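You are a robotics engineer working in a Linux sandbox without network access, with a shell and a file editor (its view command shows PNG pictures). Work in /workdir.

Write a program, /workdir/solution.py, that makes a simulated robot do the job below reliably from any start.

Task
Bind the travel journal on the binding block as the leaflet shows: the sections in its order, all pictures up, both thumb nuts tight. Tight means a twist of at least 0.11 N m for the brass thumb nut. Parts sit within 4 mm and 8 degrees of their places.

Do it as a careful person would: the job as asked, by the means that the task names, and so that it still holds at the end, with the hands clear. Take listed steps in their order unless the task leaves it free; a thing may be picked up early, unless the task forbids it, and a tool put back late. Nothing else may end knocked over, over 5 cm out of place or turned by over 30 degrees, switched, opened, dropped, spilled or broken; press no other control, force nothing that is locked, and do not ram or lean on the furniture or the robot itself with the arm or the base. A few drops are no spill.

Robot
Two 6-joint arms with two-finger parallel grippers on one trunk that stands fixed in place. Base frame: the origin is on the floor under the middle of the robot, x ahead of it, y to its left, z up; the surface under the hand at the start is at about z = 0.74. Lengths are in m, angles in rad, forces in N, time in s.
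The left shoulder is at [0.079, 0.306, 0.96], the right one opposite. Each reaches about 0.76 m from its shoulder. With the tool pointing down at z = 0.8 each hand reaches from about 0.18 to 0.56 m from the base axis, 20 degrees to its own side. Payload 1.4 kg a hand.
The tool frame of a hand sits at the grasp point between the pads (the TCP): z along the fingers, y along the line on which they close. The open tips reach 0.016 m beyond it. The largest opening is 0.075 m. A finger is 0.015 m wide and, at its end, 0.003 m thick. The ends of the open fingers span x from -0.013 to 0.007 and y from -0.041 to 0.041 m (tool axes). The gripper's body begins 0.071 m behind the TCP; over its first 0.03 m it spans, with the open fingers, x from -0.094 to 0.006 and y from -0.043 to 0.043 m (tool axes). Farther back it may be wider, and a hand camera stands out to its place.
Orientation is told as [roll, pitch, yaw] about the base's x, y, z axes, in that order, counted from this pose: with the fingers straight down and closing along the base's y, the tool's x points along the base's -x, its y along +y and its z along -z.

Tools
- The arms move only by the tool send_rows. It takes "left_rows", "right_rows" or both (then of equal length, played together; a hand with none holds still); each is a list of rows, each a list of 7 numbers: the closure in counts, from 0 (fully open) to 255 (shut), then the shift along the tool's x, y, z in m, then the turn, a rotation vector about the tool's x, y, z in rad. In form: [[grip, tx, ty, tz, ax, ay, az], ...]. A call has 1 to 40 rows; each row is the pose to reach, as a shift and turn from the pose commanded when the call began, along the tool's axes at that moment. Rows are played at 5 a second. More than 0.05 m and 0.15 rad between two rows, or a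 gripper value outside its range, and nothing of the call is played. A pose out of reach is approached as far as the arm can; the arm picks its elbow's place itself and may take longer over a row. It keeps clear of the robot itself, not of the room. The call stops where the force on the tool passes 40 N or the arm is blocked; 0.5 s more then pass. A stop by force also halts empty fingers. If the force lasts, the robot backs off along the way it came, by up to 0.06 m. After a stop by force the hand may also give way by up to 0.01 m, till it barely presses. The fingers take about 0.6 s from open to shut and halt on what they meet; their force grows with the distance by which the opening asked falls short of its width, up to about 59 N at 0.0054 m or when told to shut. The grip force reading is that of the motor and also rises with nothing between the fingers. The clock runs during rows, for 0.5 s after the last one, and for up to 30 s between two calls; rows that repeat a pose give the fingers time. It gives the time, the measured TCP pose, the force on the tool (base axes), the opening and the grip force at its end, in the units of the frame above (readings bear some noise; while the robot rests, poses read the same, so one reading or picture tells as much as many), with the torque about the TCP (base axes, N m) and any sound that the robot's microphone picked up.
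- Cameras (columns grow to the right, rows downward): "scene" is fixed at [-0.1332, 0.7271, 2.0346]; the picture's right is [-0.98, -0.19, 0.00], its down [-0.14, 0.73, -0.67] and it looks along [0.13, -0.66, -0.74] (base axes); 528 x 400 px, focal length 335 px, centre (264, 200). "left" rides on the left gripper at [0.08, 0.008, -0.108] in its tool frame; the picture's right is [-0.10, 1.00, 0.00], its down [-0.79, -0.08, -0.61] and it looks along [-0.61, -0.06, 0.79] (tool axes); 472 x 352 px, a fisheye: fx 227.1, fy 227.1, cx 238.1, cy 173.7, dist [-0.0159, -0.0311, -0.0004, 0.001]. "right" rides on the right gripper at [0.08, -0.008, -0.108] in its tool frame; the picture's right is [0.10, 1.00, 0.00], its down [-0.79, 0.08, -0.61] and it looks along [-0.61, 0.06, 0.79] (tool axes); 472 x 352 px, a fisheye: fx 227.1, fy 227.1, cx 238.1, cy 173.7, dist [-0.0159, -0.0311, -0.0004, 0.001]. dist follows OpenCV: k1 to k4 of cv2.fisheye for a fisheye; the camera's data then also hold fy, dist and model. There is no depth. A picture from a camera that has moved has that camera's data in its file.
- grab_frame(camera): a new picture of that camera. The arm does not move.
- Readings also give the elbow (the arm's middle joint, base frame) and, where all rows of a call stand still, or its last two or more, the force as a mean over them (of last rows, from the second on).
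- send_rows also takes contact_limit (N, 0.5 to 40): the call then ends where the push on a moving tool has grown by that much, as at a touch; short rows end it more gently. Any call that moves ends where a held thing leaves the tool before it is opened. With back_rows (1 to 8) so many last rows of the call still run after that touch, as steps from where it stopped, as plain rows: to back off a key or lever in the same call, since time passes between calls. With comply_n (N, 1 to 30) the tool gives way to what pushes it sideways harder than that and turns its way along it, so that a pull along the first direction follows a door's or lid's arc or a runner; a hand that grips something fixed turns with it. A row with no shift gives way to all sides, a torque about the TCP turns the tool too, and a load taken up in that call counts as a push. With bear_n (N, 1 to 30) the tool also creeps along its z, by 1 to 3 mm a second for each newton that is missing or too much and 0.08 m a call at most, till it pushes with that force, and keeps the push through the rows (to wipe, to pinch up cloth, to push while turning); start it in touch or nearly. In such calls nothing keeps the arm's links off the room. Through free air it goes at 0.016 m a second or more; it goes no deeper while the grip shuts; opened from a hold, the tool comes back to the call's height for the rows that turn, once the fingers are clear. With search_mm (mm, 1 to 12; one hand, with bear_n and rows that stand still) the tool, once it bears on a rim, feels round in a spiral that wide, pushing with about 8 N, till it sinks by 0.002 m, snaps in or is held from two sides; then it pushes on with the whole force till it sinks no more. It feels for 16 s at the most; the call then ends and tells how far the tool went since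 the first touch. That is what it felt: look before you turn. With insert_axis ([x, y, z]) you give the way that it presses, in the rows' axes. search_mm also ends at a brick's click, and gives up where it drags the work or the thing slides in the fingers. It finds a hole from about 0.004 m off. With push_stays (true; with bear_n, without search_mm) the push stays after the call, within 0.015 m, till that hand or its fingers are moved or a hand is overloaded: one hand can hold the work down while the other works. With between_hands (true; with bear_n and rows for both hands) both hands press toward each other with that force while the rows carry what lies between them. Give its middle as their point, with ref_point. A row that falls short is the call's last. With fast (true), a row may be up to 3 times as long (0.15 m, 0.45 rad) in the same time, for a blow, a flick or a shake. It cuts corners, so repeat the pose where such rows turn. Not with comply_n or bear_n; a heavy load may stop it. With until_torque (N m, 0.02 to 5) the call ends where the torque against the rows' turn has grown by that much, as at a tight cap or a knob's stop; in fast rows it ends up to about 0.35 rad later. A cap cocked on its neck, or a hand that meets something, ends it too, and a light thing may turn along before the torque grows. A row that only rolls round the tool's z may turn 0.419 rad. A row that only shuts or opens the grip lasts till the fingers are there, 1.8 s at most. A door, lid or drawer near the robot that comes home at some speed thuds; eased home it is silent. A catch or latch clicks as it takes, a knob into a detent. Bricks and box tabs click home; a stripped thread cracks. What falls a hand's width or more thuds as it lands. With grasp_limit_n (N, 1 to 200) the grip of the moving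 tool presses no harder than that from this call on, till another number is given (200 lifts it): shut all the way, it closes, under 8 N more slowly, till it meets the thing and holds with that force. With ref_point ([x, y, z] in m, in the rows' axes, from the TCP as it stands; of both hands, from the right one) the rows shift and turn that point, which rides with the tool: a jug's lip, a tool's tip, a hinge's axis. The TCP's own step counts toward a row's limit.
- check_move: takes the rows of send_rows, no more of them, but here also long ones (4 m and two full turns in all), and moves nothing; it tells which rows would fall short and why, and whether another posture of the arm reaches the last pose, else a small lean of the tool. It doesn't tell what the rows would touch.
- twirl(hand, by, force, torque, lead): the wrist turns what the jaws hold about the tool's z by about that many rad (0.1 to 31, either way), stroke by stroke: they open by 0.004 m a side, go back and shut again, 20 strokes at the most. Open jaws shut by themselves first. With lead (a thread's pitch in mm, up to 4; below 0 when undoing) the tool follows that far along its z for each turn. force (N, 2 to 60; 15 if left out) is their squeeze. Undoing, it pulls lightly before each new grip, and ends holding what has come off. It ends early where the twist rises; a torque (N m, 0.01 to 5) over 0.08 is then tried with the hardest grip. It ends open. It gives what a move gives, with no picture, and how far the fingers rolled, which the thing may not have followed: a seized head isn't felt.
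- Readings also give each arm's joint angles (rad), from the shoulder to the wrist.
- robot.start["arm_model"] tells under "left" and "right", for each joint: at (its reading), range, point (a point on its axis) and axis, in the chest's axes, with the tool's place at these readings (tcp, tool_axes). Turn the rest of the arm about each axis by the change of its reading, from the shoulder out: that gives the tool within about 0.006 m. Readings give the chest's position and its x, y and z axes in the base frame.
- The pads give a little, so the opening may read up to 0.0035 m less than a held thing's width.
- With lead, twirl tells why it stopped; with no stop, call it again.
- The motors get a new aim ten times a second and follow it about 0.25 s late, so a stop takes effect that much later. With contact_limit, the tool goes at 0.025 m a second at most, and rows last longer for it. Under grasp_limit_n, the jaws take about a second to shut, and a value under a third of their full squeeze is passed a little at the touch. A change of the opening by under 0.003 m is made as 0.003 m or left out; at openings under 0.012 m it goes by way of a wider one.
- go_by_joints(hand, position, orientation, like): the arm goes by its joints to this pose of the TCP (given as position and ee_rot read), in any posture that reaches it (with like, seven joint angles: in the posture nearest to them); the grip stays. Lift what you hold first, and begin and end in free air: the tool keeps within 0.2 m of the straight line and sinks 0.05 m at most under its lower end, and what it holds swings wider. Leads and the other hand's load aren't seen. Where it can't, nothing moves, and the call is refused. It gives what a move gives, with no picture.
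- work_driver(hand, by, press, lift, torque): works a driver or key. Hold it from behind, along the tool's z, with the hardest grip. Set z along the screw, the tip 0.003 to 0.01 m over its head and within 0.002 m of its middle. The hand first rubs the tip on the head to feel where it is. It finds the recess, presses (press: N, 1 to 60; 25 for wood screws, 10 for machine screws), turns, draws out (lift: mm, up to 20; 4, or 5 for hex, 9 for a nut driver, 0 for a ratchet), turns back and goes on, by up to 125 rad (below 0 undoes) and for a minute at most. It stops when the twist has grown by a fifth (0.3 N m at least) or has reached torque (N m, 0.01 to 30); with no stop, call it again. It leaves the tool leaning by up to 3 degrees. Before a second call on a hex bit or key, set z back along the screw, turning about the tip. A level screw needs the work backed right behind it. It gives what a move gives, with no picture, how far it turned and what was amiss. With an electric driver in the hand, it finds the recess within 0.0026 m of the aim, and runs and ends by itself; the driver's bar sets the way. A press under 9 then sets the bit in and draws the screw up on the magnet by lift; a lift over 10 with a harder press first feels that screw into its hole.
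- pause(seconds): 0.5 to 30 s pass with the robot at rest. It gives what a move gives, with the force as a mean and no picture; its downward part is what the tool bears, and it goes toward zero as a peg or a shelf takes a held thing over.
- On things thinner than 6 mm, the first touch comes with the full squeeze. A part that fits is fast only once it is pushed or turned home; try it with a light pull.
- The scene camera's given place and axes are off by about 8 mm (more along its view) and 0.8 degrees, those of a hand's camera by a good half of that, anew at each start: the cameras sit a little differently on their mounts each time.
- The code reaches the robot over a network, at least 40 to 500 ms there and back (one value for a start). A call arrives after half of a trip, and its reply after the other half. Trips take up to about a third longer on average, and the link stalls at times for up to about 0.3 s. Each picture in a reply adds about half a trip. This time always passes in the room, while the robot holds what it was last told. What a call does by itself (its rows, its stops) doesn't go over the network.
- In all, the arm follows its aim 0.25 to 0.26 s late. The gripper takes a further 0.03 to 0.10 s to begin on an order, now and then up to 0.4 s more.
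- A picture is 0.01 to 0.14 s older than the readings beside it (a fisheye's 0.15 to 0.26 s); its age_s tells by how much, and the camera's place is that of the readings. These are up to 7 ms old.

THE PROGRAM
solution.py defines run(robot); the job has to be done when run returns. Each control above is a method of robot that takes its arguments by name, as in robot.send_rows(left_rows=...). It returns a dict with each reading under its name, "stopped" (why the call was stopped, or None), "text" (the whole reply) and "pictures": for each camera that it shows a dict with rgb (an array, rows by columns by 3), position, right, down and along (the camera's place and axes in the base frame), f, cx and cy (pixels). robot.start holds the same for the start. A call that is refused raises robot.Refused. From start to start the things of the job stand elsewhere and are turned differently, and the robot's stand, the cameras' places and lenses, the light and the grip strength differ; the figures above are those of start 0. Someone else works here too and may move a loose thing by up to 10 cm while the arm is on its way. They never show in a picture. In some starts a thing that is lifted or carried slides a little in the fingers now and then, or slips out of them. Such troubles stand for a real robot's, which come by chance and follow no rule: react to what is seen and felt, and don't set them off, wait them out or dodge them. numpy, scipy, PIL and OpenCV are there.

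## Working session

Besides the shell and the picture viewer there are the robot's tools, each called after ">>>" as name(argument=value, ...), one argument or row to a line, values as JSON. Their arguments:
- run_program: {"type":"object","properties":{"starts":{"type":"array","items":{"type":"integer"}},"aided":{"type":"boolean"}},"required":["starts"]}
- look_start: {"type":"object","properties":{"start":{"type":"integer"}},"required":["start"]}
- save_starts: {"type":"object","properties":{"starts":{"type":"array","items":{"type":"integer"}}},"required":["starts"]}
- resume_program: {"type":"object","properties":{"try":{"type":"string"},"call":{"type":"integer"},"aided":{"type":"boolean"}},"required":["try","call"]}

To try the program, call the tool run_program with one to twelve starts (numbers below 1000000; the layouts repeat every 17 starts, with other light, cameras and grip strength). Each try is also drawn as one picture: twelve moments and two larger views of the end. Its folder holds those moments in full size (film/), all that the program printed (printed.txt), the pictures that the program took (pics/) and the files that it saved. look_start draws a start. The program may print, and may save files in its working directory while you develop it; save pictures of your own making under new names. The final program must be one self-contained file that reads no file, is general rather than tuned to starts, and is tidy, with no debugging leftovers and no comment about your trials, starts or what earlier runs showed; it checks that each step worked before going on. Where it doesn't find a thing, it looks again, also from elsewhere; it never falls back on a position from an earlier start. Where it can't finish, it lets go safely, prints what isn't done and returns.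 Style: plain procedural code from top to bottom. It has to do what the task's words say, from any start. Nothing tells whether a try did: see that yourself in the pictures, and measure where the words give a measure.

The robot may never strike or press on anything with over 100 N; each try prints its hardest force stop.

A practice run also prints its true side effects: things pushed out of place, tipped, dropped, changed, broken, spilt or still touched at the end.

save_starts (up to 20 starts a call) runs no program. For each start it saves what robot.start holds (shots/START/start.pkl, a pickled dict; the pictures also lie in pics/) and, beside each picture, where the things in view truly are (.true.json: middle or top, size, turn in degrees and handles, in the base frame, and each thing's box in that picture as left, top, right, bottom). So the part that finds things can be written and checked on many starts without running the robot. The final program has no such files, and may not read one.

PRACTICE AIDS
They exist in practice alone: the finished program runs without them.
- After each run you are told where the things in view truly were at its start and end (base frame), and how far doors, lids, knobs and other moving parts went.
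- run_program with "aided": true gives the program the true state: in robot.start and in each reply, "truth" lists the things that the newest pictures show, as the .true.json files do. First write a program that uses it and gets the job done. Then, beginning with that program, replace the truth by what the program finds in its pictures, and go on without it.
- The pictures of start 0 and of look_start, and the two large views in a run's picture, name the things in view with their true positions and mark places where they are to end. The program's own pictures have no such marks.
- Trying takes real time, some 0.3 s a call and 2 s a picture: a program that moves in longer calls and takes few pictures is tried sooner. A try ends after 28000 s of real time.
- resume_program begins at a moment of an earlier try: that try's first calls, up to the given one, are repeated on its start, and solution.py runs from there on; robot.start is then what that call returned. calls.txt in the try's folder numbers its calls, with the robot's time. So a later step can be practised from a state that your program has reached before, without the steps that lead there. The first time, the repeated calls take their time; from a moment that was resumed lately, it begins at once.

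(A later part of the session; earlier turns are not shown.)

```bash
cd /workdir && cat src/55_grasps.py src/60_handling.py
```

```text
# ---------------------------------------------------------------- choosing a grasp

PAD_POINT = np.array([-0.001, 0, 0.0105])
GRIP_FORCE = {"plate": 25, "bar": 25, "washer": 15, "nut": 15}


def grasp(point, yaw, tilt, roll, width, cost=0.0, lowest=None, spare=0.013):
    """A tool pose in an upright frame with the pads' ends round a point; the higher fingertip may be set to a height."""
    R = hand_turn(yaw, tilt, roll)
    T = pose(point - R @ PAD_POINT, R)
    if lowest is not None:
        tips = [apply(T, [(0.005, y, TIP_DEPTH), (-0.0058, y, TIP_DEPTH)])[:, 2].min() for y in (width / 2, -width / 2)]
        T = shifted(T, UP * (lowest - max(tips)))
    return Record(T=T, point=np.array(point, float), width=width, gap=min(width + spare, FULL_OPENING), cost=cost, tilt=tilt)


def plate_grasps(name):
    """Grasps across the plate's width, by its long edges; the shallow ones are for a plate on a flat top."""
    grasps = []
    for yaw in (0, np.pi):
        for u in (-0.073, -0.033, -0.018, 0, 0.018, 0.033, 0.073):
            for tilt in np.radians((-33, -24, -12, 0, 12, 24, 33, 39)):
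                cost = abs(u + 0.015) * 8 + 0.6 * abs(tilt) + (0.7 if yaw else 0) + (abs(u) > 0.05)
                grasps.append(grasp((u, 0, 0), yaw, tilt, 0, 2 * PLATE_HALF[1], cost + 3 + 3 * abs(tilt), 0.0005 - thickness(name)))
                for roll in np.radians((0, -3, 3, -6, 6, -9, 9, -12, 12)):
                    lowest = -thickness(name) - 0.002 - 0.002 * abs(np.sin(tilt)) + 0.01 * abs(roll)
                    grasps.append(grasp((u, 0, 0), yaw, tilt, roll, 2 * PLATE_HALF[1], cost + 9 * abs(roll), lowest))
    return grasps


def bar_grasps():
    """Grasps across both posts of the standing bar, or by one of them."""
    tilts = np.radians(np.arange(-32, 57, 8))
    both = [grasp((0, 0, 0.04), yaw, tilt, roll, 2 * (POST_Y + POST_RADIUS), abs(tilt - 0.15) + 9 * abs(roll), spare=0.018)
            for yaw in (0, np.pi) for tilt in tilts for roll in (0, -0.08, 0.08)]
    return both + [grasp((0, y, 0.04), yaw, tilt, 0, 2 * POST_RADIUS, 2 + abs(tilt), spare=0.016)
                   for y in (POST_Y, -POST_Y) for yaw in np.arange(12) * np.pi / 6 for tilt in tilts]


def ring_grasps(radius, lowest):
    """Grasps across a standing nut or washer."""
    return [grasp((0, 0, 0), yaw, tilt, roll, 2 * radius, 1.5 * abs(tilt) + 9 * abs(roll), lowest)
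            for yaw in np.arange(24) * np.pi / 12 for tilt in np.radians((-20, -10, 0, 10, 20, 30, 37, 43, 48))
            for roll in ((0, -0.15, 0.15) if tilt > 0.6 else (0,))]


def lying_grasps(name, T):
    """Grasps along the level y axis of a bar or nut that lies on its side; round one post or a nut, they may roll far."""
    floor = TABLE_Z + T[2, 3] - table_height(T, kind_of(name))
    rolls = np.radians((0, -10, 10, -20, 20, -30, 30))
    holds = [((0, 0, 0), 2 * NUT_RADIUS, 0, rolls[:5])]
    if name == "bar":
        holds = [((0, 0, z), 2 * (POST_Y + POST_RADIUS), cost, (0, -0.07, 0.07)) for z, cost in ((0.028, 0), (0.016, 0.3))]
        holds += [((0, y, z), 2 * POST_RADIUS, 2, rolls) for y in (POST_Y, -POST_Y) for z in (0.018, 0.03)]
    grasps = []
    for point, width, cost, rolls in holds:
        for side, tilt, roll in product((np.pi / 2, -np.pi / 2), np.radians(np.arange(-35, 51, 5)), rolls):
            g = grasp(apply(T, point), np.arctan2(T[1, 1], T[0, 1]) + side, tilt, roll, width, cost + 4 * abs(roll), spare=0.011)
            g.T = inverse(T) @ shifted(g.T, UP * (floor + 0.0008 - apply(g.T, hand_points(g.gap)[:2 * len(FINGER_HULL)])[:, 2].min()))
            g.point = np.array(point, float)
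            if apply(inverse(g.T), point)[2] < TIP_DEPTH - 0.002:
                grasps.append(g)
    return grasps


def is_lying(T):
    return abs(T[2, 2]) < 0.7


def grasps_for(name, T):
    kind = kind_of(name)
    if kind == "plate":
        return plate_grasps(name)
    if is_lying(T):
        return lying_grasps(name, T)
    if kind == "washer":
        on_peg = abs(T[2, 3] - PEG_Z - WASHER_HEIGHT / 2) < 0.001
        return ring_grasps(WASHER_RADIUS, -0.006 if on_peg else 0.0003 - WASHER_HEIGHT / 2)
    return bar_grasps() if kind == "bar" else ring_grasps(NUT_RADIUS, -0.0045)


def strain(arm, poses, rise, gap=FULL_OPENING):
    """What it costs the arm to be at these poses and a little above them; infinite where it cannot."""
    joints, room = room_at(arm, np.array([shifted(poses, UP * z) for z in (0, rise)]), gap)
    room, bend = room.min(0), joints[..., 2].min(0) - JOINT_LOW[2]
    across = np.maximum(-SIDE[arm.hand] * joints[0, ..., 0] - 0.85, 0)
    return np.where(room < 0, np.inf, 0.6 * np.exp(-np.abs(bend) / 0.25) + 0.5 * np.exp(-np.abs(room) / 0.1) + 12 * across)


def doubts(job, name, T, grasps):
    """What speaks against each grasp: that it failed before, or that the hand comes low over unknown things."""
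    poses = T @ np.array([g.T for g in grasps])
    costs = np.zeros(len(grasps))
    for failed in job.failed_grasps:
        near = np.linalg.norm(poses[:, :3, 3] - failed[:3, 3], axis=1) < 0.012
        costs += 1.5 * near * (np.abs(poses[:, :3, 1] @ failed[:3, 1]) > 0.85) * (poses[:, :3, 2] @ failed[:3, 2] > 0.97)
    if name not in PAINTS and T[2, 3] < table_height(T, kind_of(name)) + 0.003:
        points = apply(poses, hand_points(grasps[0].gap))
        local, corners = apply(inverse(T), points), corners_of(name)
        own = ((local > corners.min(0) - 0.003) & (local < corners.max(0) + 0.003)).all(-1)
        costs += np.minimum(0.1 * ((points[..., 2] < TABLE_Z + 0.021) & ~own & ~is_bare(job, points)).sum(1), 1.5)
    return costs


def arrival_costs(arm, grasps, goals, rise):
    """What it costs the arm to be at each goal with each grasp."""
    poses = np.array([goal.T for goal in goals]) @ np.array([[g.T] for g in grasps])
    slants = np.array([[max(abs(g.tilt) - 0.3, 0)] for g in grasps]) * [goal.slant_cost for goal in goals]
    return strain(arm, poses, rise) + slants + [goal.cost for goal in goals]


def plan_move(job, name, T, grasps, goals, rise, arms=None):
    """The cheapest arm, grasp and goal that take a thing from pose T (None if it is held) to one of the goals, or None."""
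    if not goals or not grasps:
        return None
    arms = arms or list(job.arms.values())
    holds = np.array([g.T for g in grasps])
    own_costs = np.array([g.cost for g in grasps]) + (0 if T is None else doubts(job, name, T, grasps))
    costs = np.full((len(arms), len(grasps), len(goals)), np.inf)
    for k, arm in enumerate(arms):
        first = own_costs + (0 if T is None else strain(arm, T @ holds, 0.015))
        able = np.flatnonzero(np.isfinite(first))
        if len(able):
            costs[k, able] = first[able, None] + arrival_costs(arm, [grasps[i] for i in able], goals, rise)
    boxes, fitting, tests = obstacles(job, [name]), {}, 0
    first_boxes = obstacles(job) if name == "bar" else boxes
    for index in np.argsort(costs, axis=None)[:np.isfinite(costs).sum()]:
        k, i, j = np.unravel_index(index, costs.shape)
        if i not in fitting:
            fitting[i] = T is None or hand_fits(first_boxes, T @ holds[i], grasps[i].gap)
        tests += fitting[i]
        if fitting[i] and hand_fits(boxes, goals[j].T @ holds[i], grasps[i].gap):
            return Record(arm=arms[k], grasp=grasps[i], goal=goals[j], cost=costs[k, i, j])
        if tests > 3000:
            break
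    return None


def goal_at(T, cost=0.0, slant_cost=0.0, floor=None):
    """A pose to bring a thing to; floor is the height of what it is put down on, if it is a stop on the way."""
    return Record(T=T, cost=cost, slant_cost=slant_cost, floor=floor)


def outline_points(name):
    return np.vstack([border(low[0], high[0], low[1], high[1], 0.008) + (0, 0, z)
                      for low, high in boxes_of(name) for z in np.linspace(low[2], high[2], 2 + int((high[2] - low[2]) / 0.01))])


def spare_places(job, name, T):
    """Goals where a thing can be put down to be taken anew; those between the arms come first."""
    boxes = obstacles(job, [name], rests=False)
    empty = [rest for rest in job.rests.values() if clearance(boxes, apply(rest, patch(-0.085, 0.085, -0.028, 0.028, 0.014) + 0.002 * UP)).min() > 0.005]
    if name in PAINTS:
        return [goal_at(rest @ flat_pose(0, 0, thickness(name) + 0.001, yaw), floor=REST_Z) for rest in empty for yaw in (0, np.pi)]
    size = 0.05 if name == "bar" else 0.03
    room = cv2.distanceTransform(np.pad(job.bare > 0, 1).astype(np.uint8), cv2.DIST_L2, 5)[1:-1, 1:-1] * TABLE_CELL
    points = TABLE_POINTS[::4, ::4][(room > size)[::4, ::4]]
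    points = list(points[clearance(obstacles(job, [name]), points) > size]) + [rest[:3, 3] + (TRAY_Z - REST_Z) * UP for rest in empty]
    chosen = []
    for point in sorted(points, key=lambda p: np.hypot(p[0] - 0.35, p[1]))[:600]:
        if point[0] > 0.24 and all(np.linalg.norm(point - other) > 0.05 for other in chosen):
            chosen.append(point)
    stances = [(np.eye(4), 0)]
    if is_lying(T):
        stances = [(pose(R=turn((0, lean + flip, 0))), 3 * abs(lean)) for lean in (0, -0.15, 0.15, -0.3, 0.3)
                   for flip in ((0,) if name == "bar" else (0, np.pi))] + [(pose(R=(LYING_BAR if name == "bar" else LYING_NUT)[:3, :3]), 4)]
    goals = []
    for point in chosen[:14]:
        for stance, cost in stances:
            height = 0.005 - apply(stance, corners_of(name))[:, 2].min()
            goals += [goal_at(flat_pose(*(point + UP * height), yaw) @ stance, cost + np.hypot(point[0] - 0.35, point[1]), floor=point[2])
                      for yaw in np.arange(18) * np.pi / 9]
    return goals


def upright(T):
    """The pose that a thing takes when it is stood down from this one."""
    return levelled(T @ pose(R=turn((0, np.pi * (T[2, 2] < 0), 0))), T[2, 3])


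def stops_for(job, name, stops, goals, rise):
    """The places to stop at, each with what it will cost to go on from there to one of the goals."""
    if not stops:
        return stops
    grasps = grasps_for(name, np.eye(4))
    holds, onward = np.array([g.T for g in grasps]), np.full(len(stops), 7.0)
    places, index = np.unique(np.round([upright(stop.T)[:2].ravel() for stop in stops], 2), axis=0, return_index=True, return_inverse=True)[1:]
    starts = np.array([upright(stops[k].T) for k in places])
    for arm in job.arms.values():
        ends = [g.cost for g in grasps] + arrival_costs(arm, grasps, goals, rise).min(1)
        best = np.argsort(ends)[:60]
        onward = np.minimum(onward, (ends[best] + strain(arm, starts[:, None] @ holds[best], 0.015)).min(1)[index.ravel()])
    for stop, cost in zip(stops, onward):
        stop.cost += 1.3 + (4 if is_lying(stop.T) else cost)
    return stops


# ---------------------------------------------------------------- sliding far things nearer

FINGER_ROOM = 0.018


def borne(job, T):
    """Whether a plate's middle is well over the rails of the rests."""
    offsets = [v for u, v, _ in (apply(inverse(rest), T[:3, 3]) for rest in job.rests.values()) if abs(u) < 0.025 and abs(v) < 0.1]
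    return bool(offsets) and min(offsets) < 0.02 and max(offsets) > -0.02


def pushed(T, contact, direction, length):
    """Where a plate gets to when a point of it is pushed along, as friction spread over it makes it turn."""
    for _ in range(int(round(length / 0.0025))):
        lever = T[:3, :3] @ contact
        spin = UP * np.cross(lever, 0.0025 * direction)[2] / (0.052 ** 2 + lever @ lever)
        T = nudged(T, np.r_[0.0025 * direction - np.cross(spin, lever), spin])
    return T


def free_way(job, name, contact, direction, length):
    """How far a thing can be pushed, and the loose plate that has to go ahead of it, if there is one."""
    T = job.things[name].T
    racked = name in PAINTS and borne(job, T)
    movable = [other for other, thing in job.things.items() if racked and other in PAINTS and other != name and thing.on_block is None
               and abs((thing.T[:3, 3] - T[:3, 3]) @ T[:3, 0]) < 0.03 and 0 < (thing.T[:3, 3] - T[:3, 3]) @ direction < 0.25]
    boxes, corners = obstacles(job, [name] + movable, rests=not racked), corners_of(name)
    way = 0.0
    for step in np.arange(0.005, length + 0.005, 0.005):
        moved = pushed(T, contact, direction, step)
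        ahead = apply(moved, outline_points(name)) + (0.014 if racked else 0.003) * direction
        new = clearance(Record(into=inverse(T)[None], low=corners.min(0) - 0.005, high=corners.max(0) + 0.005), ahead) > 0
        if clearance(boxes, ahead).min() < 0.001:
            break
        if not (borne(job, moved) if racked else is_bare(job, ahead[new]).sum() >= 0.95 * new.sum()):
            break
        way = step
    return way, min(movable, key=lambda other: distance(job.things[other].T, T), default=None)


def plan_slide(job, name):
    """The slide that brings a thing nearest to a handy distance from the robot, or None.

    A plate on a short rest cannot go far; one of its ends is swung round instead.
    """
    T = job.things[name].T
    middle = apply(T, corners_of(name).mean(0))
    arm = min(job.arms.values(), key=lambda arm: bearing(arm, middle)[1])

    def shortfall(point):
        return max(bearing(arm, point)[1] - (0.51 if name in PAINTS else 0.56), 0.243 - point[0])

    angle = 0.0 if middle[0] < 0.243 else bearing(arm, middle)[0] + np.pi
    directions = [turn((0, 0, angle + off))[:, 0] for off in (0, 0.35, -0.35, 0.7, -0.7)]
    contact, length = np.zeros(3), min(shortfall(middle) / 0.9, 0.15)
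    if name in PAINTS and borne(job, T):
        wanted = directions[0]
        directions = [unit(T[:3, 1] * (1, 1, 0)) * np.sign(T[:3, 1] @ wanted)]
        if not borne(job, shifted(T, min(length, 0.045) * directions[0])):
            contact, length = np.array([0.07 * np.sign(T[:3, 0] @ wanted), 0, 0]), min(length, 0.04)
    options = []
    for direction in directions if shortfall(middle) > 0.01 else ():
        way, _ = free_way(job, name, contact, direction, length)
        options.append(Record(contact=contact, direction=direction, length=way, short=shortfall(middle + way * direction)))
    return min((option for option in options if option.length > 0.008), key=lambda option: option.short, default=None)


def plan_hook(job, name, contact, direction, length):
    """The arm, and the poses between which its shut fingertips push a thing from behind."""
    T = job.things[name].T
    points = apply(T, outline_points(name))
    middle = apply(T, contact + (0, 0, 0.014 * (name == "bar")))
    in_line = np.abs((points - middle) @ np.cross(direction, UP)) < 0.012
    behind = -((points[in_line] - middle) @ direction).min()
    bottom, top = points[in_line, 2].min(), points[in_line, 2].max()
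    boxes, options = obstacles(job, [name]), []
    for lean, yaw, (depth, margin, cost) in product(np.radians(np.arange(0, 59, 3)), (np.pi / 2, -np.pi / 2),
                                                    ((1, 0.005, 0), (0.65, 0.001, 1))):
        R = turn(-lean * np.cross(direction, UP)) @ hand_turn(np.arctan2(-direction[1], -direction[0]) + yaw, 0)
        hull = hand_points(0) @ R.T
        height = top - depth * (top - max(bottom - 0.001, TABLE_Z + 0.002)) - hull[:, 2].min()
        front = (hull[hull[:, 2] + height < top + 0.001] @ direction).max()
        touch = np.r_[middle[:2], height] - (behind + front) * direction
        first, last = pose(touch - margin * direction, R), pose(touch + length * direction, R)
        options += [Record(arm=arm, first=first, last=last, cost=cost + 2 * lean + strain(arm, np.array([first, last]), 0.01, 0).sum())
                    for arm in job.arms.values()]
    for option in sorted(options, key=lambda option: option.cost):
        if np.isfinite(option.cost) and all(hand_fits(boxes, P, 0) for P in (option.first, option.last)):
            return option
    return None


# ---------------------------------------------------------------- taking and putting down

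# How far a held thing may have shifted and turned along the tool's axes.
LOOSENESS = {"plate": (0.003, 0.0005, 0.002, 0.02, 0.05, 0.01), "bar": (0.002, 0.0005, 0.002, 0.005, 0.005, 0.02),
             "washer": (0.002, 0.0005, 0.002, 0.008, 0.005, 0.008), "nut": (0.002, 0.0005, 0.002, 0.008, 0.005, 0.008)}
PLATE_SLIDES = list(product((0,), (0, 0.003), (0, -0.07, 0.07, -0.14, 0.14)))
SMALL_SLIDES = [(x, 0, 0) for x in (0, -0.002, 0.002, -0.004, 0.004, -0.006, 0.006)]


def grips(arm, width):
    return width - 0.0045 < arm.opening < width + 0.003


def hold_at(arm, T):
    """The tool pose that puts the held thing at T."""
    return T @ inverse(arm.held.T)


def lift(job, arm, height, speed=0.05):
    move(job, arm, within_reach(arm, shifted(tool_of(arm), UP * height)), speed=speed, rest=1)


def see_held(job, view):
    """Measures how the held thing sits in the fingers, where it may have slid or tipped. Returns how far it has.

    A small part looks the same when it is nearer and higher, so its height is kept as it was felt.
    """
    arm, held, tool = view.arm, view.arm.held, tool_at(view.arm, view.q)
    if not grips(arm, held.grasp.width):
        raise RuntimeError("the %s has left the fingers" % held.name)
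    small, fits = held.name not in PAINTS, []
    for x, z, pitch in SMALL_SLIDES if small else PLATE_SLIDES:
        guess = tool @ pose(PAD_POINT + (x, 0, z), turn((0, pitch, 0))) @ pose(-PAD_POINT) @ held.T
        lever = np.kron(np.eye(2), tool[:3, :3])
        lever[:3, 3:] = np.cross(tool[:3, :3].T, guess[:3, 3] - apply(tool, PAD_POINT)).T
        covariance = lever @ np.diag(LOOSENESS[kind_of(held.name)]) ** 2 @ lever.T
        if small:
            covariance -= np.outer(covariance[2], covariance[2]) / (covariance[2, 2] + 1e-9)
            fits.append(fit_outline(view, slid_to(view, guess, (tool @ held.T)[2, 3]), outline_of(held.name), covariance, (3, 2, 2)))
        else:
            fits.append(fit_flat(view, guess, outline_of(held.name), covariance, (6, 4, 3, 2)))
        if fits[0].support > 0.8:
            break
    fit = max(fits, key=lambda fit: worth(fit) * ((1.9 if small else 1.3) if fit is fits[0] else 1))
    if fit.support < (0.65 if small else 0.45) or fit.seen < 0.3:
        return 0.0
    before, held.T = held.T, inverse(tool) @ fit.T
    return np.linalg.norm(apply(held.T, corners_of(held.name)) - apply(before, corners_of(held.name)), axis=1).max()


def feel_floor(job, name, plan, view, T):
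    """Touches what a low part lies on with the open fingers, as its height is hard to see. Returns its pose by that."""
    arm, goal, tips = plan.arm, T @ plan.grasp.T, hand_points(plan.grasp.gap)
    floor = T[2, 3] - table_height(T, kind_of(name)) + TABLE_Z
    over = apply(goal, tips)[:, 2].min() - floor
    if not -0.001 < over < 0.004:
        return T
    move(job, arm, shifted(goal, UP * 0.008), within_reach(arm, shifted(goal, UP * (-over - 0.006))), speed=0.03)
    felt = slid_to(view, T, T[2, 3] + apply(tool_of(arm), tips)[:, 2].min() - floor)
    job.things[name].T = slid_to(view, T, resting(job, felt, kind_of(name))[2, 3])
    return job.things[name].T


def pick(job, name, plan):
    """Takes a thing; False if it was not as expected."""
    arm, g, thing = plan.arm, plan.grasp, job.things[name]
    arm.gap = g.gap
    above = thing.T @ g.T
    job.failed_grasps.append(above)
    above = shifted(above, UP * (apply(thing.T, corners_of(name))[:, 2].max() + 0.01 - apply(above, hand_points(g.gap))[:, 2].min()))
    travel(job, arm, within_reach(arm, above))
    view = look(job, arm)
    T = see(job, view, name)
    if T is None or (name == "back" and holes_first(view, T) is not T):
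        job.things[name].sure = False
        return False
    if name not in PAINTS:
        T = feel_floor(job, name, plan, view, T)
    goal = T @ g.T
    move(job, arm, shifted(goal, UP * 0.008), goal, speed=0.03)
    settle(job, arm, goal, within=(0.001, 0.0008, 0.015, 0.02), tries=3)
    before = tool_of(arm)
    blocked = before[2, 3] - goal[2, 3] > 0.003
    if not blocked:
        set_grip(job, arm, 0, GRIP_FORCE[kind_of(name)] * (1 + 7 * abs(g.point[0])), 7)
    if blocked or not grips(arm, g.width):
        job.things[name].sure = False
        set_grip(job, arm, g.gap, rows=4)
        lift(job, arm, 0.03)
        return False
    arm.held = Record(name=name, T=inverse(before) @ T, points=corners_of(name), grasp=g, origin=T)
    arm.held.T[1, 3] -= apply(arm.held.T, g.point)[1]
    del job.things[name], job.failed_grasps[-1]
    lift(job, arm, 0.02, speed=0.04)
    see_held(job, look(job, arm))
    return True


def let_go(job, arm, rise=0.03):
    held = arm.held
    job.things[held.name], arm.held = thing_at(tool_of(arm) @ held.T, sure=False), None
    set_grip(job, arm, held.grasp.gap, rows=4)
    lift(job, arm, rise)


def put_down(job, arm, goal):
    """Puts the held thing down at a stop on its way."""
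    name, origin = arm.held.name, arm.held.origin
    travel(job, arm, within_reach(arm, hold_at(arm, shifted(goal.T, UP * 0.015))))
    see_held(job, look(job, arm))
    T = hold_at(arm, goal.T)
    lowest = apply(goal.T, corners_of(name))[:, 2].min() if name in PAINTS else apply(T, load_points(arm))[:, 2].min()
    T = shifted(T, UP * (goal.floor + 0.0005 - lowest))
    move(job, arm, shifted(T, UP * 0.008), T, speed=0.03)
    let_go(job, arm)
    thing = job.things[name]
    if name in PAINTS:
        job.things[name] = thing_at(levelled(thing.T, goal.floor + thickness(name)), level=abs(goal.floor - REST_Z) < 1e-6)
    else:
        stance = thing.T if is_lying(thing.T) else upright(thing.T)
        height = goal.floor - TABLE_Z + table_height(stance, kind_of(name))
        job.things[name] = thing_at(shifted(stance, UP * (height - stance[2, 3])), goal.floor == BLOCK_Z, not is_lying(origin))


def slide(job, name, contact, direction, length):
    """Slides a thing with the shut fingertips, after the plates that lie in its way."""
    length, ahead = free_way(job, name, contact, direction, length)
    if ahead:
        find(job, ahead)
        gap = (job.things[ahead].T[:3, 3] - job.things[name].T[:3, 3]) @ direction - 2 * PLATE_HALF[1]
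        if gap - length < FINGER_ROOM:
            slide(job, ahead, contact, direction, length - gap + FINGER_ROOM + 0.004)
            gap = (job.things[ahead].T[:3, 3] - job.things[name].T[:3, 3]) @ direction - 2 * PLATE_HALF[1]
            length = min(length, gap - 0.8 * FINGER_ROOM)
    hook = plan_hook(job, name, contact, direction, length) if length > 0.003 else None
    if hook is None:
        return
    arm, thing = hook.arm, job.things[name]
    arm.gap = 0.0
    top = apply(thing.T, corners_of(name))[:, 2].max()
    rise = top + 0.008 - apply(hook.first, hand_points(0))[:, 2].min()
    travel(job, arm, within_reach(arm, shifted(hook.first, UP * rise)))
    move(job, arm, hook.first, speed=0.03)
    settle(job, arm, hook.first, within=(0.003, 0.001, 0.05, 0.05), tries=2)
    job.things[name] = thing_at(pushed(thing.T, contact, direction, length), sure=False)
    move(job, arm, hook.last, speed=0.03)
    move(job, arm, within_reach(arm, shifted(hook.last, UP * rise - 0.004 * direction)), rest=1)
    find(job, name)


def fetch(job, name, goals, rise):
    """Takes a thing in a grasp that suits one of the goals. It may be slid nearer or change hands on the way."""
    stops = 0
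    for _ in range(12):
        find(job, name)
        T = job.things[name].T
        grasps = grasps_for(name, T)
        direct = None if is_lying(T) else plan_move(job, name, T, grasps, goals, rise)
        plan = direct
        if direct is None or (direct.cost > 2 and stops < 2):
            relay = plan_move(job, name, T, grasps, stops_for(job, name, spare_places(job, name, T), goals, rise), 0.015)
            plan = relay if relay and (direct is None or relay.cost < direct.cost) else direct
        way = plan_slide(job, name) if plan is None or plan.grasp.cost > 1.3 else None
        if way and (plan is None or (way.short < 0.02 and name in PAINTS)):
            slide(job, name, way.contact, way.direction, way.length)
            if distance(job.things[name].T, T) > 0.005:
                continue
        if plan is None:
            raise RuntimeError("there is no way to take the %s" % name)
        if pick(job, name, plan):
            if plan is direct:
                return plan
            put_down(job, plan.arm, plan.goal)
            stops += 1
    raise RuntimeError("the %s could not be taken" % name)


def free_hands(job):
    """After a mishap: notes what was lost, puts down what is still held and lifts the hands."""
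    for arm in job.arms.values():
        take_readings(job, job.robot.pause(seconds=1.0))
        held = arm.held
        if held and not grips(arm, held.grasp.width):
            job.things[held.name] = thing_at(levelled(tool_of(arm) @ held.T, REST_Z), sure=False)
            arm.held = None
        elif held:
            lift(job, arm, max(TRAVEL_Z - apply(tool_of(arm), load_points(arm))[:, 2].min(), 0.001), speed=0.03)
            g = Record(**{**vars(held.grasp), "T": inverse(held.T)})
            plan = plan_move(job, held.name, None, [g], spare_places(job, held.name, tool_of(arm) @ held.T), 0.015, [arm])
            floor = apply(held.origin, corners_of(held.name))[:, 2].min()
            put_down(job, arm, plan.goal if plan else goal_at(held.origin, floor=floor))
        elif arm.opening < arm.gap - 0.002 or (arm.gap == 0 and arm.opening > 0.002):
            set_grip(job, arm, min(arm.opening + 0.012, FULL_OPENING), rows=4)


def persist(job, step, *arguments):
    """Tries a step till it has worked; after a few mishaps the last one is passed on."""
    mishap = None
    for _ in range(6):
        try:
            if mishap:
                free_hands(job)
            if "block" in job.things and not job.things["block"].sure:
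                find_block(job)
            return step(job, *arguments)
        except (RuntimeError, job.robot.Refused) as error:
            mishap = error
    raise RuntimeError(mishap)
```

View /workdir/v/a.png

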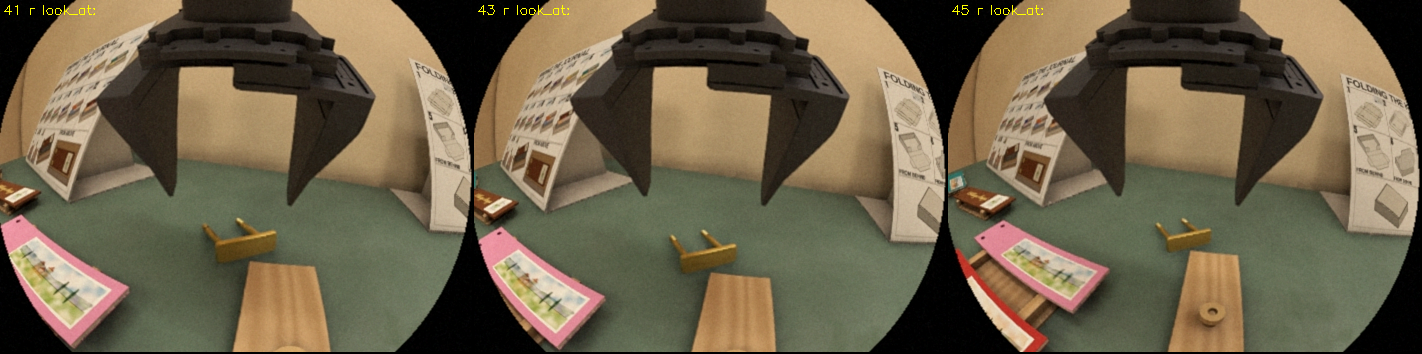

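```bash
cd /workdir && cat src/70_steps.py src/80_screwing.py
```

```text
# ---------------------------------------------------------------- the bar, the plates and the rings

# Where to try next after a miss: along the line of sight and across it.
RETRIES = 1e-3 * np.array([(0, 0), (0, 0), (2, 0), (-2, 0), (0, 1.5), (0, -1.5), (4, 0), (-4, 0), (1, 0), (-1, 0)])
# Where to urge the bar on the pocket's rim, across its base and along it; friction takes half of the way.
RUBS = 1e-3 * np.array([(0, 0), (6, 0), (-6, 0), (6, 2), (-6, 2), (6, -2), (-6, -2)])
POSTS_SPREAD = np.array([0.001, 0.001, 0.0003, 0.005, 0.005, 0.02])


def retry_offset(view, point, retry):
    toward = unit((view.T[:3, 3] - point) * (1, 1, 0))
    return retry[0] * toward + retry[1] * np.cross(UP, toward)


def too_high(arm, T, point):
    """How far a point of the held thing is above where it would be with the thing at T."""
    return apply(tool_of(arm) @ arm.held.T, point)[2] - apply(T, point)[2]


def enter(job, arm, T, point, depth):
    """Lowers the held thing through the pose where a point of it should enter, and on by depth.

    The shoulder alone brings it there, so that no other joint's friction can spoil the aim.
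    """
    at, height = apply(arm.held.T, point), apply(T, point)[2]
    q = arm.q + arm.play
    inside = sunk(arm, q, at, height - 0.0015)
    path = [q + share * (inside - q) for share in eased(abs(inside - q)[1], 0.005)]
    path += straight_path(arm, tool_at(arm, inside), shifted(tool_at(arm, inside), UP * (0.0015 - depth)), 0.02)
    follow(job, arm, path)


def line_up(job, arm, T, point, within):
    """Holds the held thing a little above a pose, so that a point of it is on target when the shoulder sinks."""
    goal, at = hold_at(arm, T), apply(arm.held.T, point)
    above = tool_at(arm, sunk(arm, joints_at(arm, goal), at, apply(T, point)[2] + 0.0045))
    move(job, arm, shifted(above, UP * 0.003), above, speed=0.05)
    settle(job, arm, goal, at, within, tries=6, ahead=True)


def look_at_block(job, arm):
    """A picture by the carrying hand, and the block's pose in it; once the posts stand on it, they show it too."""
    view = look(job, arm)
    see_held(job, view)
    seen = see_block(job, view)
    B = job.things["block"].T if seen is None else seen
    if arm.held.name != "bar":
        lowest, tips = stack_height(job) + 0.007, (0, 0, POST_TOP)
        fit = fit_outline(past_load(view), B @ POCKET, lambda eye: post_edges(eye, lowest), POSTS_SPREAD, (3, 2, 2))
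        if fit.support > 0.5:
            return view, between(shifted(B, apply(fit.T, tips) - apply(B @ POCKET, tips)), job.things["block"].T, 0.35)
    if seen is None:
        job.things["block"].sure = False
        raise RuntimeError("the block is not where it was")
    return view, B


def bar_is_seated(job):
    view = look_at(job, apply(job.things["block"].T @ POCKET, (0, 0, 0.03)), 0.07)
    B = see(job, past_things(job, view, ["bar"]), "block", seen=0.2)
    seat = (job.things["block"].T if B is None else B) @ POCKET
    fit = fit_small(placed(view), seat, "bar", (0.002, 0.002, 0.001, 0.05, 0.05, 0.04))
    posts = np.array([(0, y, z) for y in (POST_Y, -POST_Y) for z in (0, POST_TOP)])
    return fit.support > 0.6 and np.linalg.norm(apply(fit.T, posts) - apply(seat, posts), axis=1).max() < 0.0032


def stand_bar_on_block(job, goals):
    """Stands the bar on the block beside its pocket, where it rights itself and can be taken anew at a known height."""
    B = job.things["block"].T
    spots = [goal_at(B @ flat_pose(u, 0, 0.005, yaw), 3 * abs(u), 1, BLOCK_Z) for u in (-0.025, 0, 0.025, 0.05)
             for yaw in np.arange(24) * np.pi / 12]
    plan = fetch(job, "bar", stops_for(job, "bar", spots, goals, 0.03), 0.03)
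    travel(job, plan.arm, within_reach(plan.arm, hold_at(plan.arm, shifted(plan.goal.T, UP * 0.015))))
    plan.goal.T = look_at_block(job, plan.arm)[1] @ inverse(B) @ plan.goal.T
    put_down(job, plan.arm, plan.goal)


def rub_in(job, arm, T):
    """Sets the held bar down at T, on the pocket's rim, and slides it about by the wrist. Returns whether it sank."""
    at, start = arm.held.T[:3, 3], arm.q + arm.play
    pressed = sunk(arm, start, at, T[2, 3] - 0.0065)
    _, axes, points = chain(arm.hand, pressed)
    levers = np.cross(axes, T[:3, 3] - points)[:, :2].T * (0, 0, 0, 1, 1, 0)
    for rub in RUBS:
        end = pressed + np.linalg.pinv(levers) @ T[:2, :2] @ rub
        follow(job, arm, [start + share * (end - start) for share in eased(np.abs(end - start).max(), 0.006)])
        if too_high(arm, T, (0, 0, 0)) < -0.0034:
            return True
        start = end
    return False


def set_bar(job):
    seats = [POCKET, POCKET @ flat_pose(0, 0, 0, np.pi)]
    goals = [goal_at(job.things["block"].T @ seat, slant_cost=4) for seat in seats]
    find(job, "bar")
    if abs(job.things["bar"].T[2, 3] - BLOCK_Z) > 0.002 or is_lying(job.things["bar"].T):
        stand_bar_on_block(job, goals)
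    goals = [goal_at(job.things["block"].T @ seat, slant_cost=4) for seat in seats]
    plan = fetch(job, "bar", goals, 0.03)
    arm, rim = plan.arm, seats[plan.goal is goals[1]] @ pose(-POCKET[2, 3] * UP)
    for retry in RETRIES[1:] * 0.6:
        travel(job, arm, hold_at(arm, shifted(job.things["block"].T @ rim, UP * 0.016)))
        view, B = look_at_block(job, arm)
        T = slid_to(view, B @ rim, BLOCK_Z)
        T = shifted(T, retry_offset(view, T[:3, 3], retry))
        line_up(job, arm, T, (0, 0, 0), (0.0007, 0.001, 0.035, 0.008))
        if rub_in(job, arm, T):
            break
    else:
        raise RuntimeError("the bar does not go into its pocket")
    let_go(job, arm)
    if not bar_is_seated(job):
        raise RuntimeError("the bar is not in its pocket")
    note_on_block(job, "bar", POCKET)


def beside(arm, T, B):
    """The tool pose moved off the block's side, toward the robot, so that the camera sees past the load."""
    across = B[:3, 1] * -np.sign(B[:3, 1] @ turn((0, 0, bearing(arm, T[:3, 3])[0]))[:, 0])
    options = np.array([shifted(T, way * across) for way in (0.09, 0.075, 0.06, -0.075)])
    return within_reach(arm, options[np.minimum(room_at(arm, options)[1], 0).argmax()])


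def plate_is_down(job, arm, name, seat):
    for view in (lambda: look(job, arm), lambda: look_at(job, apply(job.things["block"].T, seat[:3, 3]), 0.06)):
        T = job.things["block"].T @ seat
        fit = fit_outline(view(), T, outline_of(name), (0.003, 0.003, 0.002, 0.02, 0.02, 0.05), (8, 5, 3, 2, 2))
        if fit.support > 0.45 and np.linalg.norm(apply(fit.T, HOLES) - apply(T, HOLES), axis=1).max() < 0.005 and lean_of(fit.T) < 0.06:
            return True
    return False


def lay_plate(job, name):
    seat = pose((0, 0, stack_height(job) + thickness(name)))
    entry = POCKET[2, 3] + POST_TOP + thickness(name)
    plan = fetch(job, name, [goal_at(shifted(job.things["block"].T @ seat, UP * 0.013), slant_cost=1)], entry - seat[2, 3] - 0.008)
    arm, holes = plan.arm, HOLES.mean(0)
    for retry in RETRIES:
        B = job.things["block"].T
        travel(job, arm, beside(arm, hold_at(arm, B @ pose((0, 0, entry + 0.008))), B))
        view, B = look_at_block(job, arm)
        B = shifted(B, retry_offset(view, apply(B, holes), retry))
        travel(job, arm, within_reach(arm, hold_at(arm, B @ pose((0, 0, entry + 0.011)))), rest=0)
        for _ in range(3):
            line_up(job, arm, B @ pose((0, 0, entry)), holes, (0.0007, 0.001, 0.035, 0.015))
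            if see_held(job, look(job, arm)) < 0.0012:
                break
        tips = apply(hold_at(arm, np.eye(4)), hand_points(arm.opening))[:, 2].min()
        release = seat[2, 3] - thickness(name) - min(tips, -thickness(name) - 0.003) + 0.0015
        depth = np.clip(entry - release, 0.007, 0.01)
        enter(job, arm, B @ pose((0, 0, entry)), holes, depth)
        see_held(job, look(job, arm))
        if too_high(arm, B @ pose((0, 0, entry)), holes) < -0.55 * depth:
            break
        lift(job, arm, 0.01)
    else:
        raise RuntimeError("the %s does not go over the posts" % name)
    if release < entry - 0.012:
        move(job, arm, hold_at(arm, B @ pose((0, 0, release))), speed=0.04)
        if too_high(arm, B @ pose((0, 0, release)), holes) > 0.007:
            raise RuntimeError("the %s sticks on the posts" % name)
    let_go(job, arm)
    if not plate_is_down(job, arm, name, seat):
        raise RuntimeError("the %s does not lie on the stack" % name)
    note_on_block(job, name, seat)


def feel_nut(job, arm, R):
    """Stands the held nut on the front cover for a moment, to learn how low it sits in the fingers."""
    boxes, height = obstacles(job), stack_height(job) + NUT_HEIGHT / 2
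    spots = [pose(apply(job.things["block"].T, (u, 0, height)), R) for u in np.arange(-0.045, 0.03, 0.015)]
    T = min(spots, key=lambda T: 9 * (not hand_fits(boxes, hold_at(arm, T), arm.opening + 0.004))
            + min(strain(arm, hold_at(arm, T)[None], 0.01)[0], 5))
    travel(job, arm, within_reach(arm, hold_at(arm, shifted(T, UP * 0.012))), rest=0)
    move(job, arm, within_reach(arm, hold_at(arm, shifted(T, UP * -0.005))), speed=0.02)
    view, lower = look(job, arm), too_high(arm, T, (0, 0, 0))
    nut = tool_of(arm) @ arm.held.T
    arm.held.T = inverse(tool_of(arm)) @ slid_to(view, nut, nut[2, 3] - lower + np.clip(lower / 2, -0.001, 0.001))
    see_held(job, view)


def thread_ring(job, name, hole, half, lowest):
    """Puts a washer or a nut over a post and lets it go there; half is half its height, and lowest where it comes to rest."""
    tip = hole + (0, 0, POCKET[2, 3] + POST_TOP)
    spot = apply(job.things["block"].T, tip)
    plan = fetch(job, name, [goal_at(flat_pose(*spot, yaw), slant_cost=9) for yaw in np.arange(24) * np.pi / 12], half + 0.016)
    arm, R = plan.arm, plan.goal.T[:3, :3]
    if name in NUTS:
        feel_nut(job, arm, R)
    away = unit((spot - (hold_at(arm, plan.goal.T) @ arm.mount)[:3, 3]) * (1, 1, 0))
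    for retry in RETRIES:
        travel(job, arm, within_reach(arm, hold_at(arm, pose(spot + 0.008 * away + UP * (half + 0.02), R))))
        view, B = look_at_block(job, arm)
        spot = apply(B, tip) + retry_offset(view, apply(B, tip), retry)
        line_up(job, arm, pose(spot + UP * half, R), (0, 0, 0), (0.0005, 0.001, 0.05, 0.1))
        enter(job, arm, pose(spot + UP * half, R), (0, 0, 0), 0.007)
        if too_high(arm, pose(spot + UP * half), (0, 0, 0)) < -0.003:
            break
    else:
        raise RuntimeError("the %s does not go over its post" % name)
    let_go(job, arm, 0.015)
    seat = pose(hole + (0, 0, lowest))
    T = shifted(job.things["block"].T @ seat, (spot - apply(job.things["block"].T, tip)) * (0.5, 0.5, 0))
    for view in (lambda: look(job, arm), lambda: look_at(job, T[:3, 3], 0.04, 0.75)):
        fit = fit_small(view(), T, kind_of(name))
        if fit.support > 0.5 and np.linalg.norm(fit.T[:3, 3] - T[:3, 3]) < 0.0045:
            return note_on_block(job, name, seat)
    raise RuntimeError("the %s is not on its post" % name)


def put_washer(job, name, hole):
    thread_ring(job, name, hole, WASHER_HEIGHT / 2, stack_height(job) + WASHER_HEIGHT / 2)


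def put_nut(job, name, hole):
    thread_ring(job, name, hole, NUT_HEIGHT / 2, POCKET[2, 3] + POST_TOP)


def square_stack(job):
    """Evens up the stack's sides between the fingers."""
    find_block(job)
    B, width = job.things["block"].T, 2 * PLATE_HALF[1]
    grasps = [grasp((u, 0, 0.012), yaw, tilt, roll, width, 12 * (0.06 - u) + abs(tilt) + 20 * abs(roll), -0.001, spare=0.019)
              for u in np.arange(-0.03, 0.07, 0.015) for yaw in (0, np.pi) for tilt in np.radians((-24, -12, 0, 12, 24, 33))
              for roll in (0, -0.03, 0.03)]
    plan = plan_move(job, "block", None, grasps, [goal_at(B)], 0.045)
    if plan is None:
        return
    arm = plan.arm
    arm.gap = FULL_OPENING
    travel(job, arm, shifted(B @ plan.grasp.T, UP * 0.048))
    seen = see_block(job, look(job, arm))
    T = (B if seen is None else seen) @ plan.grasp.T
    move(job, arm, shifted(T, UP * 0.044), T, speed=0.04)
    settle(job, arm, T, within=(0.0007, 0.002, 0.015, 0.015), tries=3)
    set_grip(job, arm, 0, 10, 8)
    set_grip(job, arm, FULL_OPENING, rows=4)
    lift(job, arm, 0.048)


# ---------------------------------------------------------------- screwing the nuts down

THREAD_PITCH, NUT_GAP = 0.001, 0.026
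LIGHT_GRIP, FIRM_GRIP = 15, 55
SEATED_TWIST, TIGHT_TWIST = 0.105, 0.27


def round_nut(middle, yaw, tilt):
    """The tool pose with the fingertips on both sides of a nut."""
    return grasp(middle, yaw, tilt, 0, 2 * NUT_RADIUS, lowest=middle[2] - 0.0038).T


def plan_strokes(job, name):
    """The arm, tilt and range of yaws for the longest stroke round a nut."""
    middle, options = job.things[name].T[:3, 3], []
    boxes = obstacles(job, [name] + WASHERS)
    for arm in job.arms.values():
        yaws = bearing(arm, middle)[0] + np.arange(-2.4, 2.41, 0.06)
        for tilt in np.radians((0, 7, 14, 21, 28, 35)):
            poses = np.array([round_nut(middle - 0.004 * UP, yaw, tilt) for yaw in yaws])
            joints, room = room_at(arm, poses, NUT_GAP)
            able = (room > 0.03) & (joints[:, 2] > JOINT_LOW[2] + 0.15)
            able &= [fits and hand_fits(boxes, T, NUT_GAP, 0.001) for fits, T in zip(able, poses)]
            ends = np.flatnonzero(np.diff(np.r_[0, able, 0])).reshape(-1, 2)
            options += [Record(arm=arm, tilt=tilt, low=yaws[a], high=yaws[b - 1]) for a, b in ends]
    plan = max(options, key=lambda option: option.high - option.low - 2 * option.tilt, default=None)
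    if plan is None or plan.high - plan.low < 0.7:
        raise RuntimeError("no hand can turn the %s" % name)
    return plan


def swing(job, plan, middle, start, end, rest=1):
    """Turns the hand round the nut. Returns the twist against a clockwise turn that is felt at the end.

    The wrist lags behind the arm's other joints, so the hand goes slowly where the wrist has much to do.
    """
    arm, yaws = plan.arm, np.linspace(start, end, 25)
    joints = joints_at(arm, np.array([round_nut(middle, yaw, plan.tilt) for yaw in yaws]))
    lagging = np.c_[joints[1:, :3], joints[:-1, 3:]]
    strays = np.linalg.norm((forward(arm.hand, joints[1:]) - forward(arm.hand, lagging))[:, :3, 3], axis=1)
    rows = np.r_[0, np.cumsum(np.maximum(strays / 0.007, abs(yaws[1] - yaws[0]) / 0.14))]
    path = [joints_at(arm, round_nut(middle, yaw, plan.tilt)) for yaw in np.interp(eased(rows[-1], 1) * rows[-1], rows, yaws)]
    follow(job, arm, path, rest)
    return arm.twist


def grip_nut(job, plan, name, middle, yaw, force):
    """Centres the open fingers on the nut by sight and shuts them. Returns the nut's middle."""
    arm = plan.arm
    fit = fit_outline(look(job, arm), pose(middle), nut_outline, (0.003, 0.003, 0.0003, 0.003, 0.003, 1), (6, 4, 2.5, 2))
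    if fit.support > 0.5:
        middle = np.r_[fit.T[:2, 3], middle[2]]
    settle(job, arm, round_nut(middle, yaw, plan.tilt), PAD_POINT, (0.001, 0.001, 0.03, 0.1), 2)
    set_grip(job, arm, 0, force, 6)
    if not grips(arm, 2 * NUT_RADIUS):
        raise RuntimeError("the fingers missed the %s" % name)
    return middle


def tighten(job, name):
    """Runs a nut down with a light grip, which slips once it is seated, and tightens it with a firm one."""
    find_block(job)
    plan, thing = plan_strokes(job, name), job.things[name]
    arm, middle = plan.arm, thing.T[:3, 3].copy()
    seated_z = BLOCK_Z + stack_height(job) + WASHER_HEIGHT + NUT_HEIGHT / 2 - 0.0007
    arm.gap = NUT_GAP
    travel(job, arm, shifted(round_nut(middle, plan.high, plan.tilt), UP * 0.02))
    fit = fit_small(look(job, arm), thing.T, "nut", STANDING * (1, 1, 0.2, 1, 1, 1))
    if fit.support < 0.5:
        raise RuntimeError("the %s is not to be seen on its post" % name)
    middle[:2] = fit.T[:2, 3]
    move(job, arm, *(shifted(round_nut(middle, plan.high, plan.tilt), UP * z) for z in (0.014, 0)), speed=0.03)
    seated, turned, twist = False, 0.0, 0.0
    while twist < TIGHT_TWIST:
        if turned > 11 * 2 * np.pi:
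            raise RuntimeError("the %s does not get tight" % name)
        seated = seated or middle[2] <= seated_z + 0.0001
        middle = grip_nut(job, plan, name, middle, plan.high, FIRM_GRIP if seated else LIGHT_GRIP)
        yaw = plan.high
        if seated:
            while twist < TIGHT_TWIST and yaw > plan.low + 0.07:
                step = min(0.07 if twist > SEATED_TWIST or yaw == plan.high else 0.14, yaw - plan.low)
                twist, yaw = swing(job, plan, middle, yaw, yaw - step, rest=2), yaw - step
        else:
            seated, yaw = swing(job, plan, middle, yaw, plan.low) > SEATED_TWIST, plan.low
        set_grip(job, arm, NUT_GAP, rows=3)
        turned += plan.high - yaw
        middle[2] = max(middle[2] - THREAD_PITCH * (plan.high - yaw) / (2 * np.pi), seated_z)
        note_on_block(job, name, pose(np.r_[thing.on_block[:2, 3], middle[2] - BLOCK_Z]))
        if twist < TIGHT_TWIST:
            swing(job, plan, middle, yaw, plan.high)
    note_on_block(job, name, pose(np.r_[thing.on_block[:2, 3], seated_z - BLOCK_Z]))
    lift(job, arm, 0.025)
```

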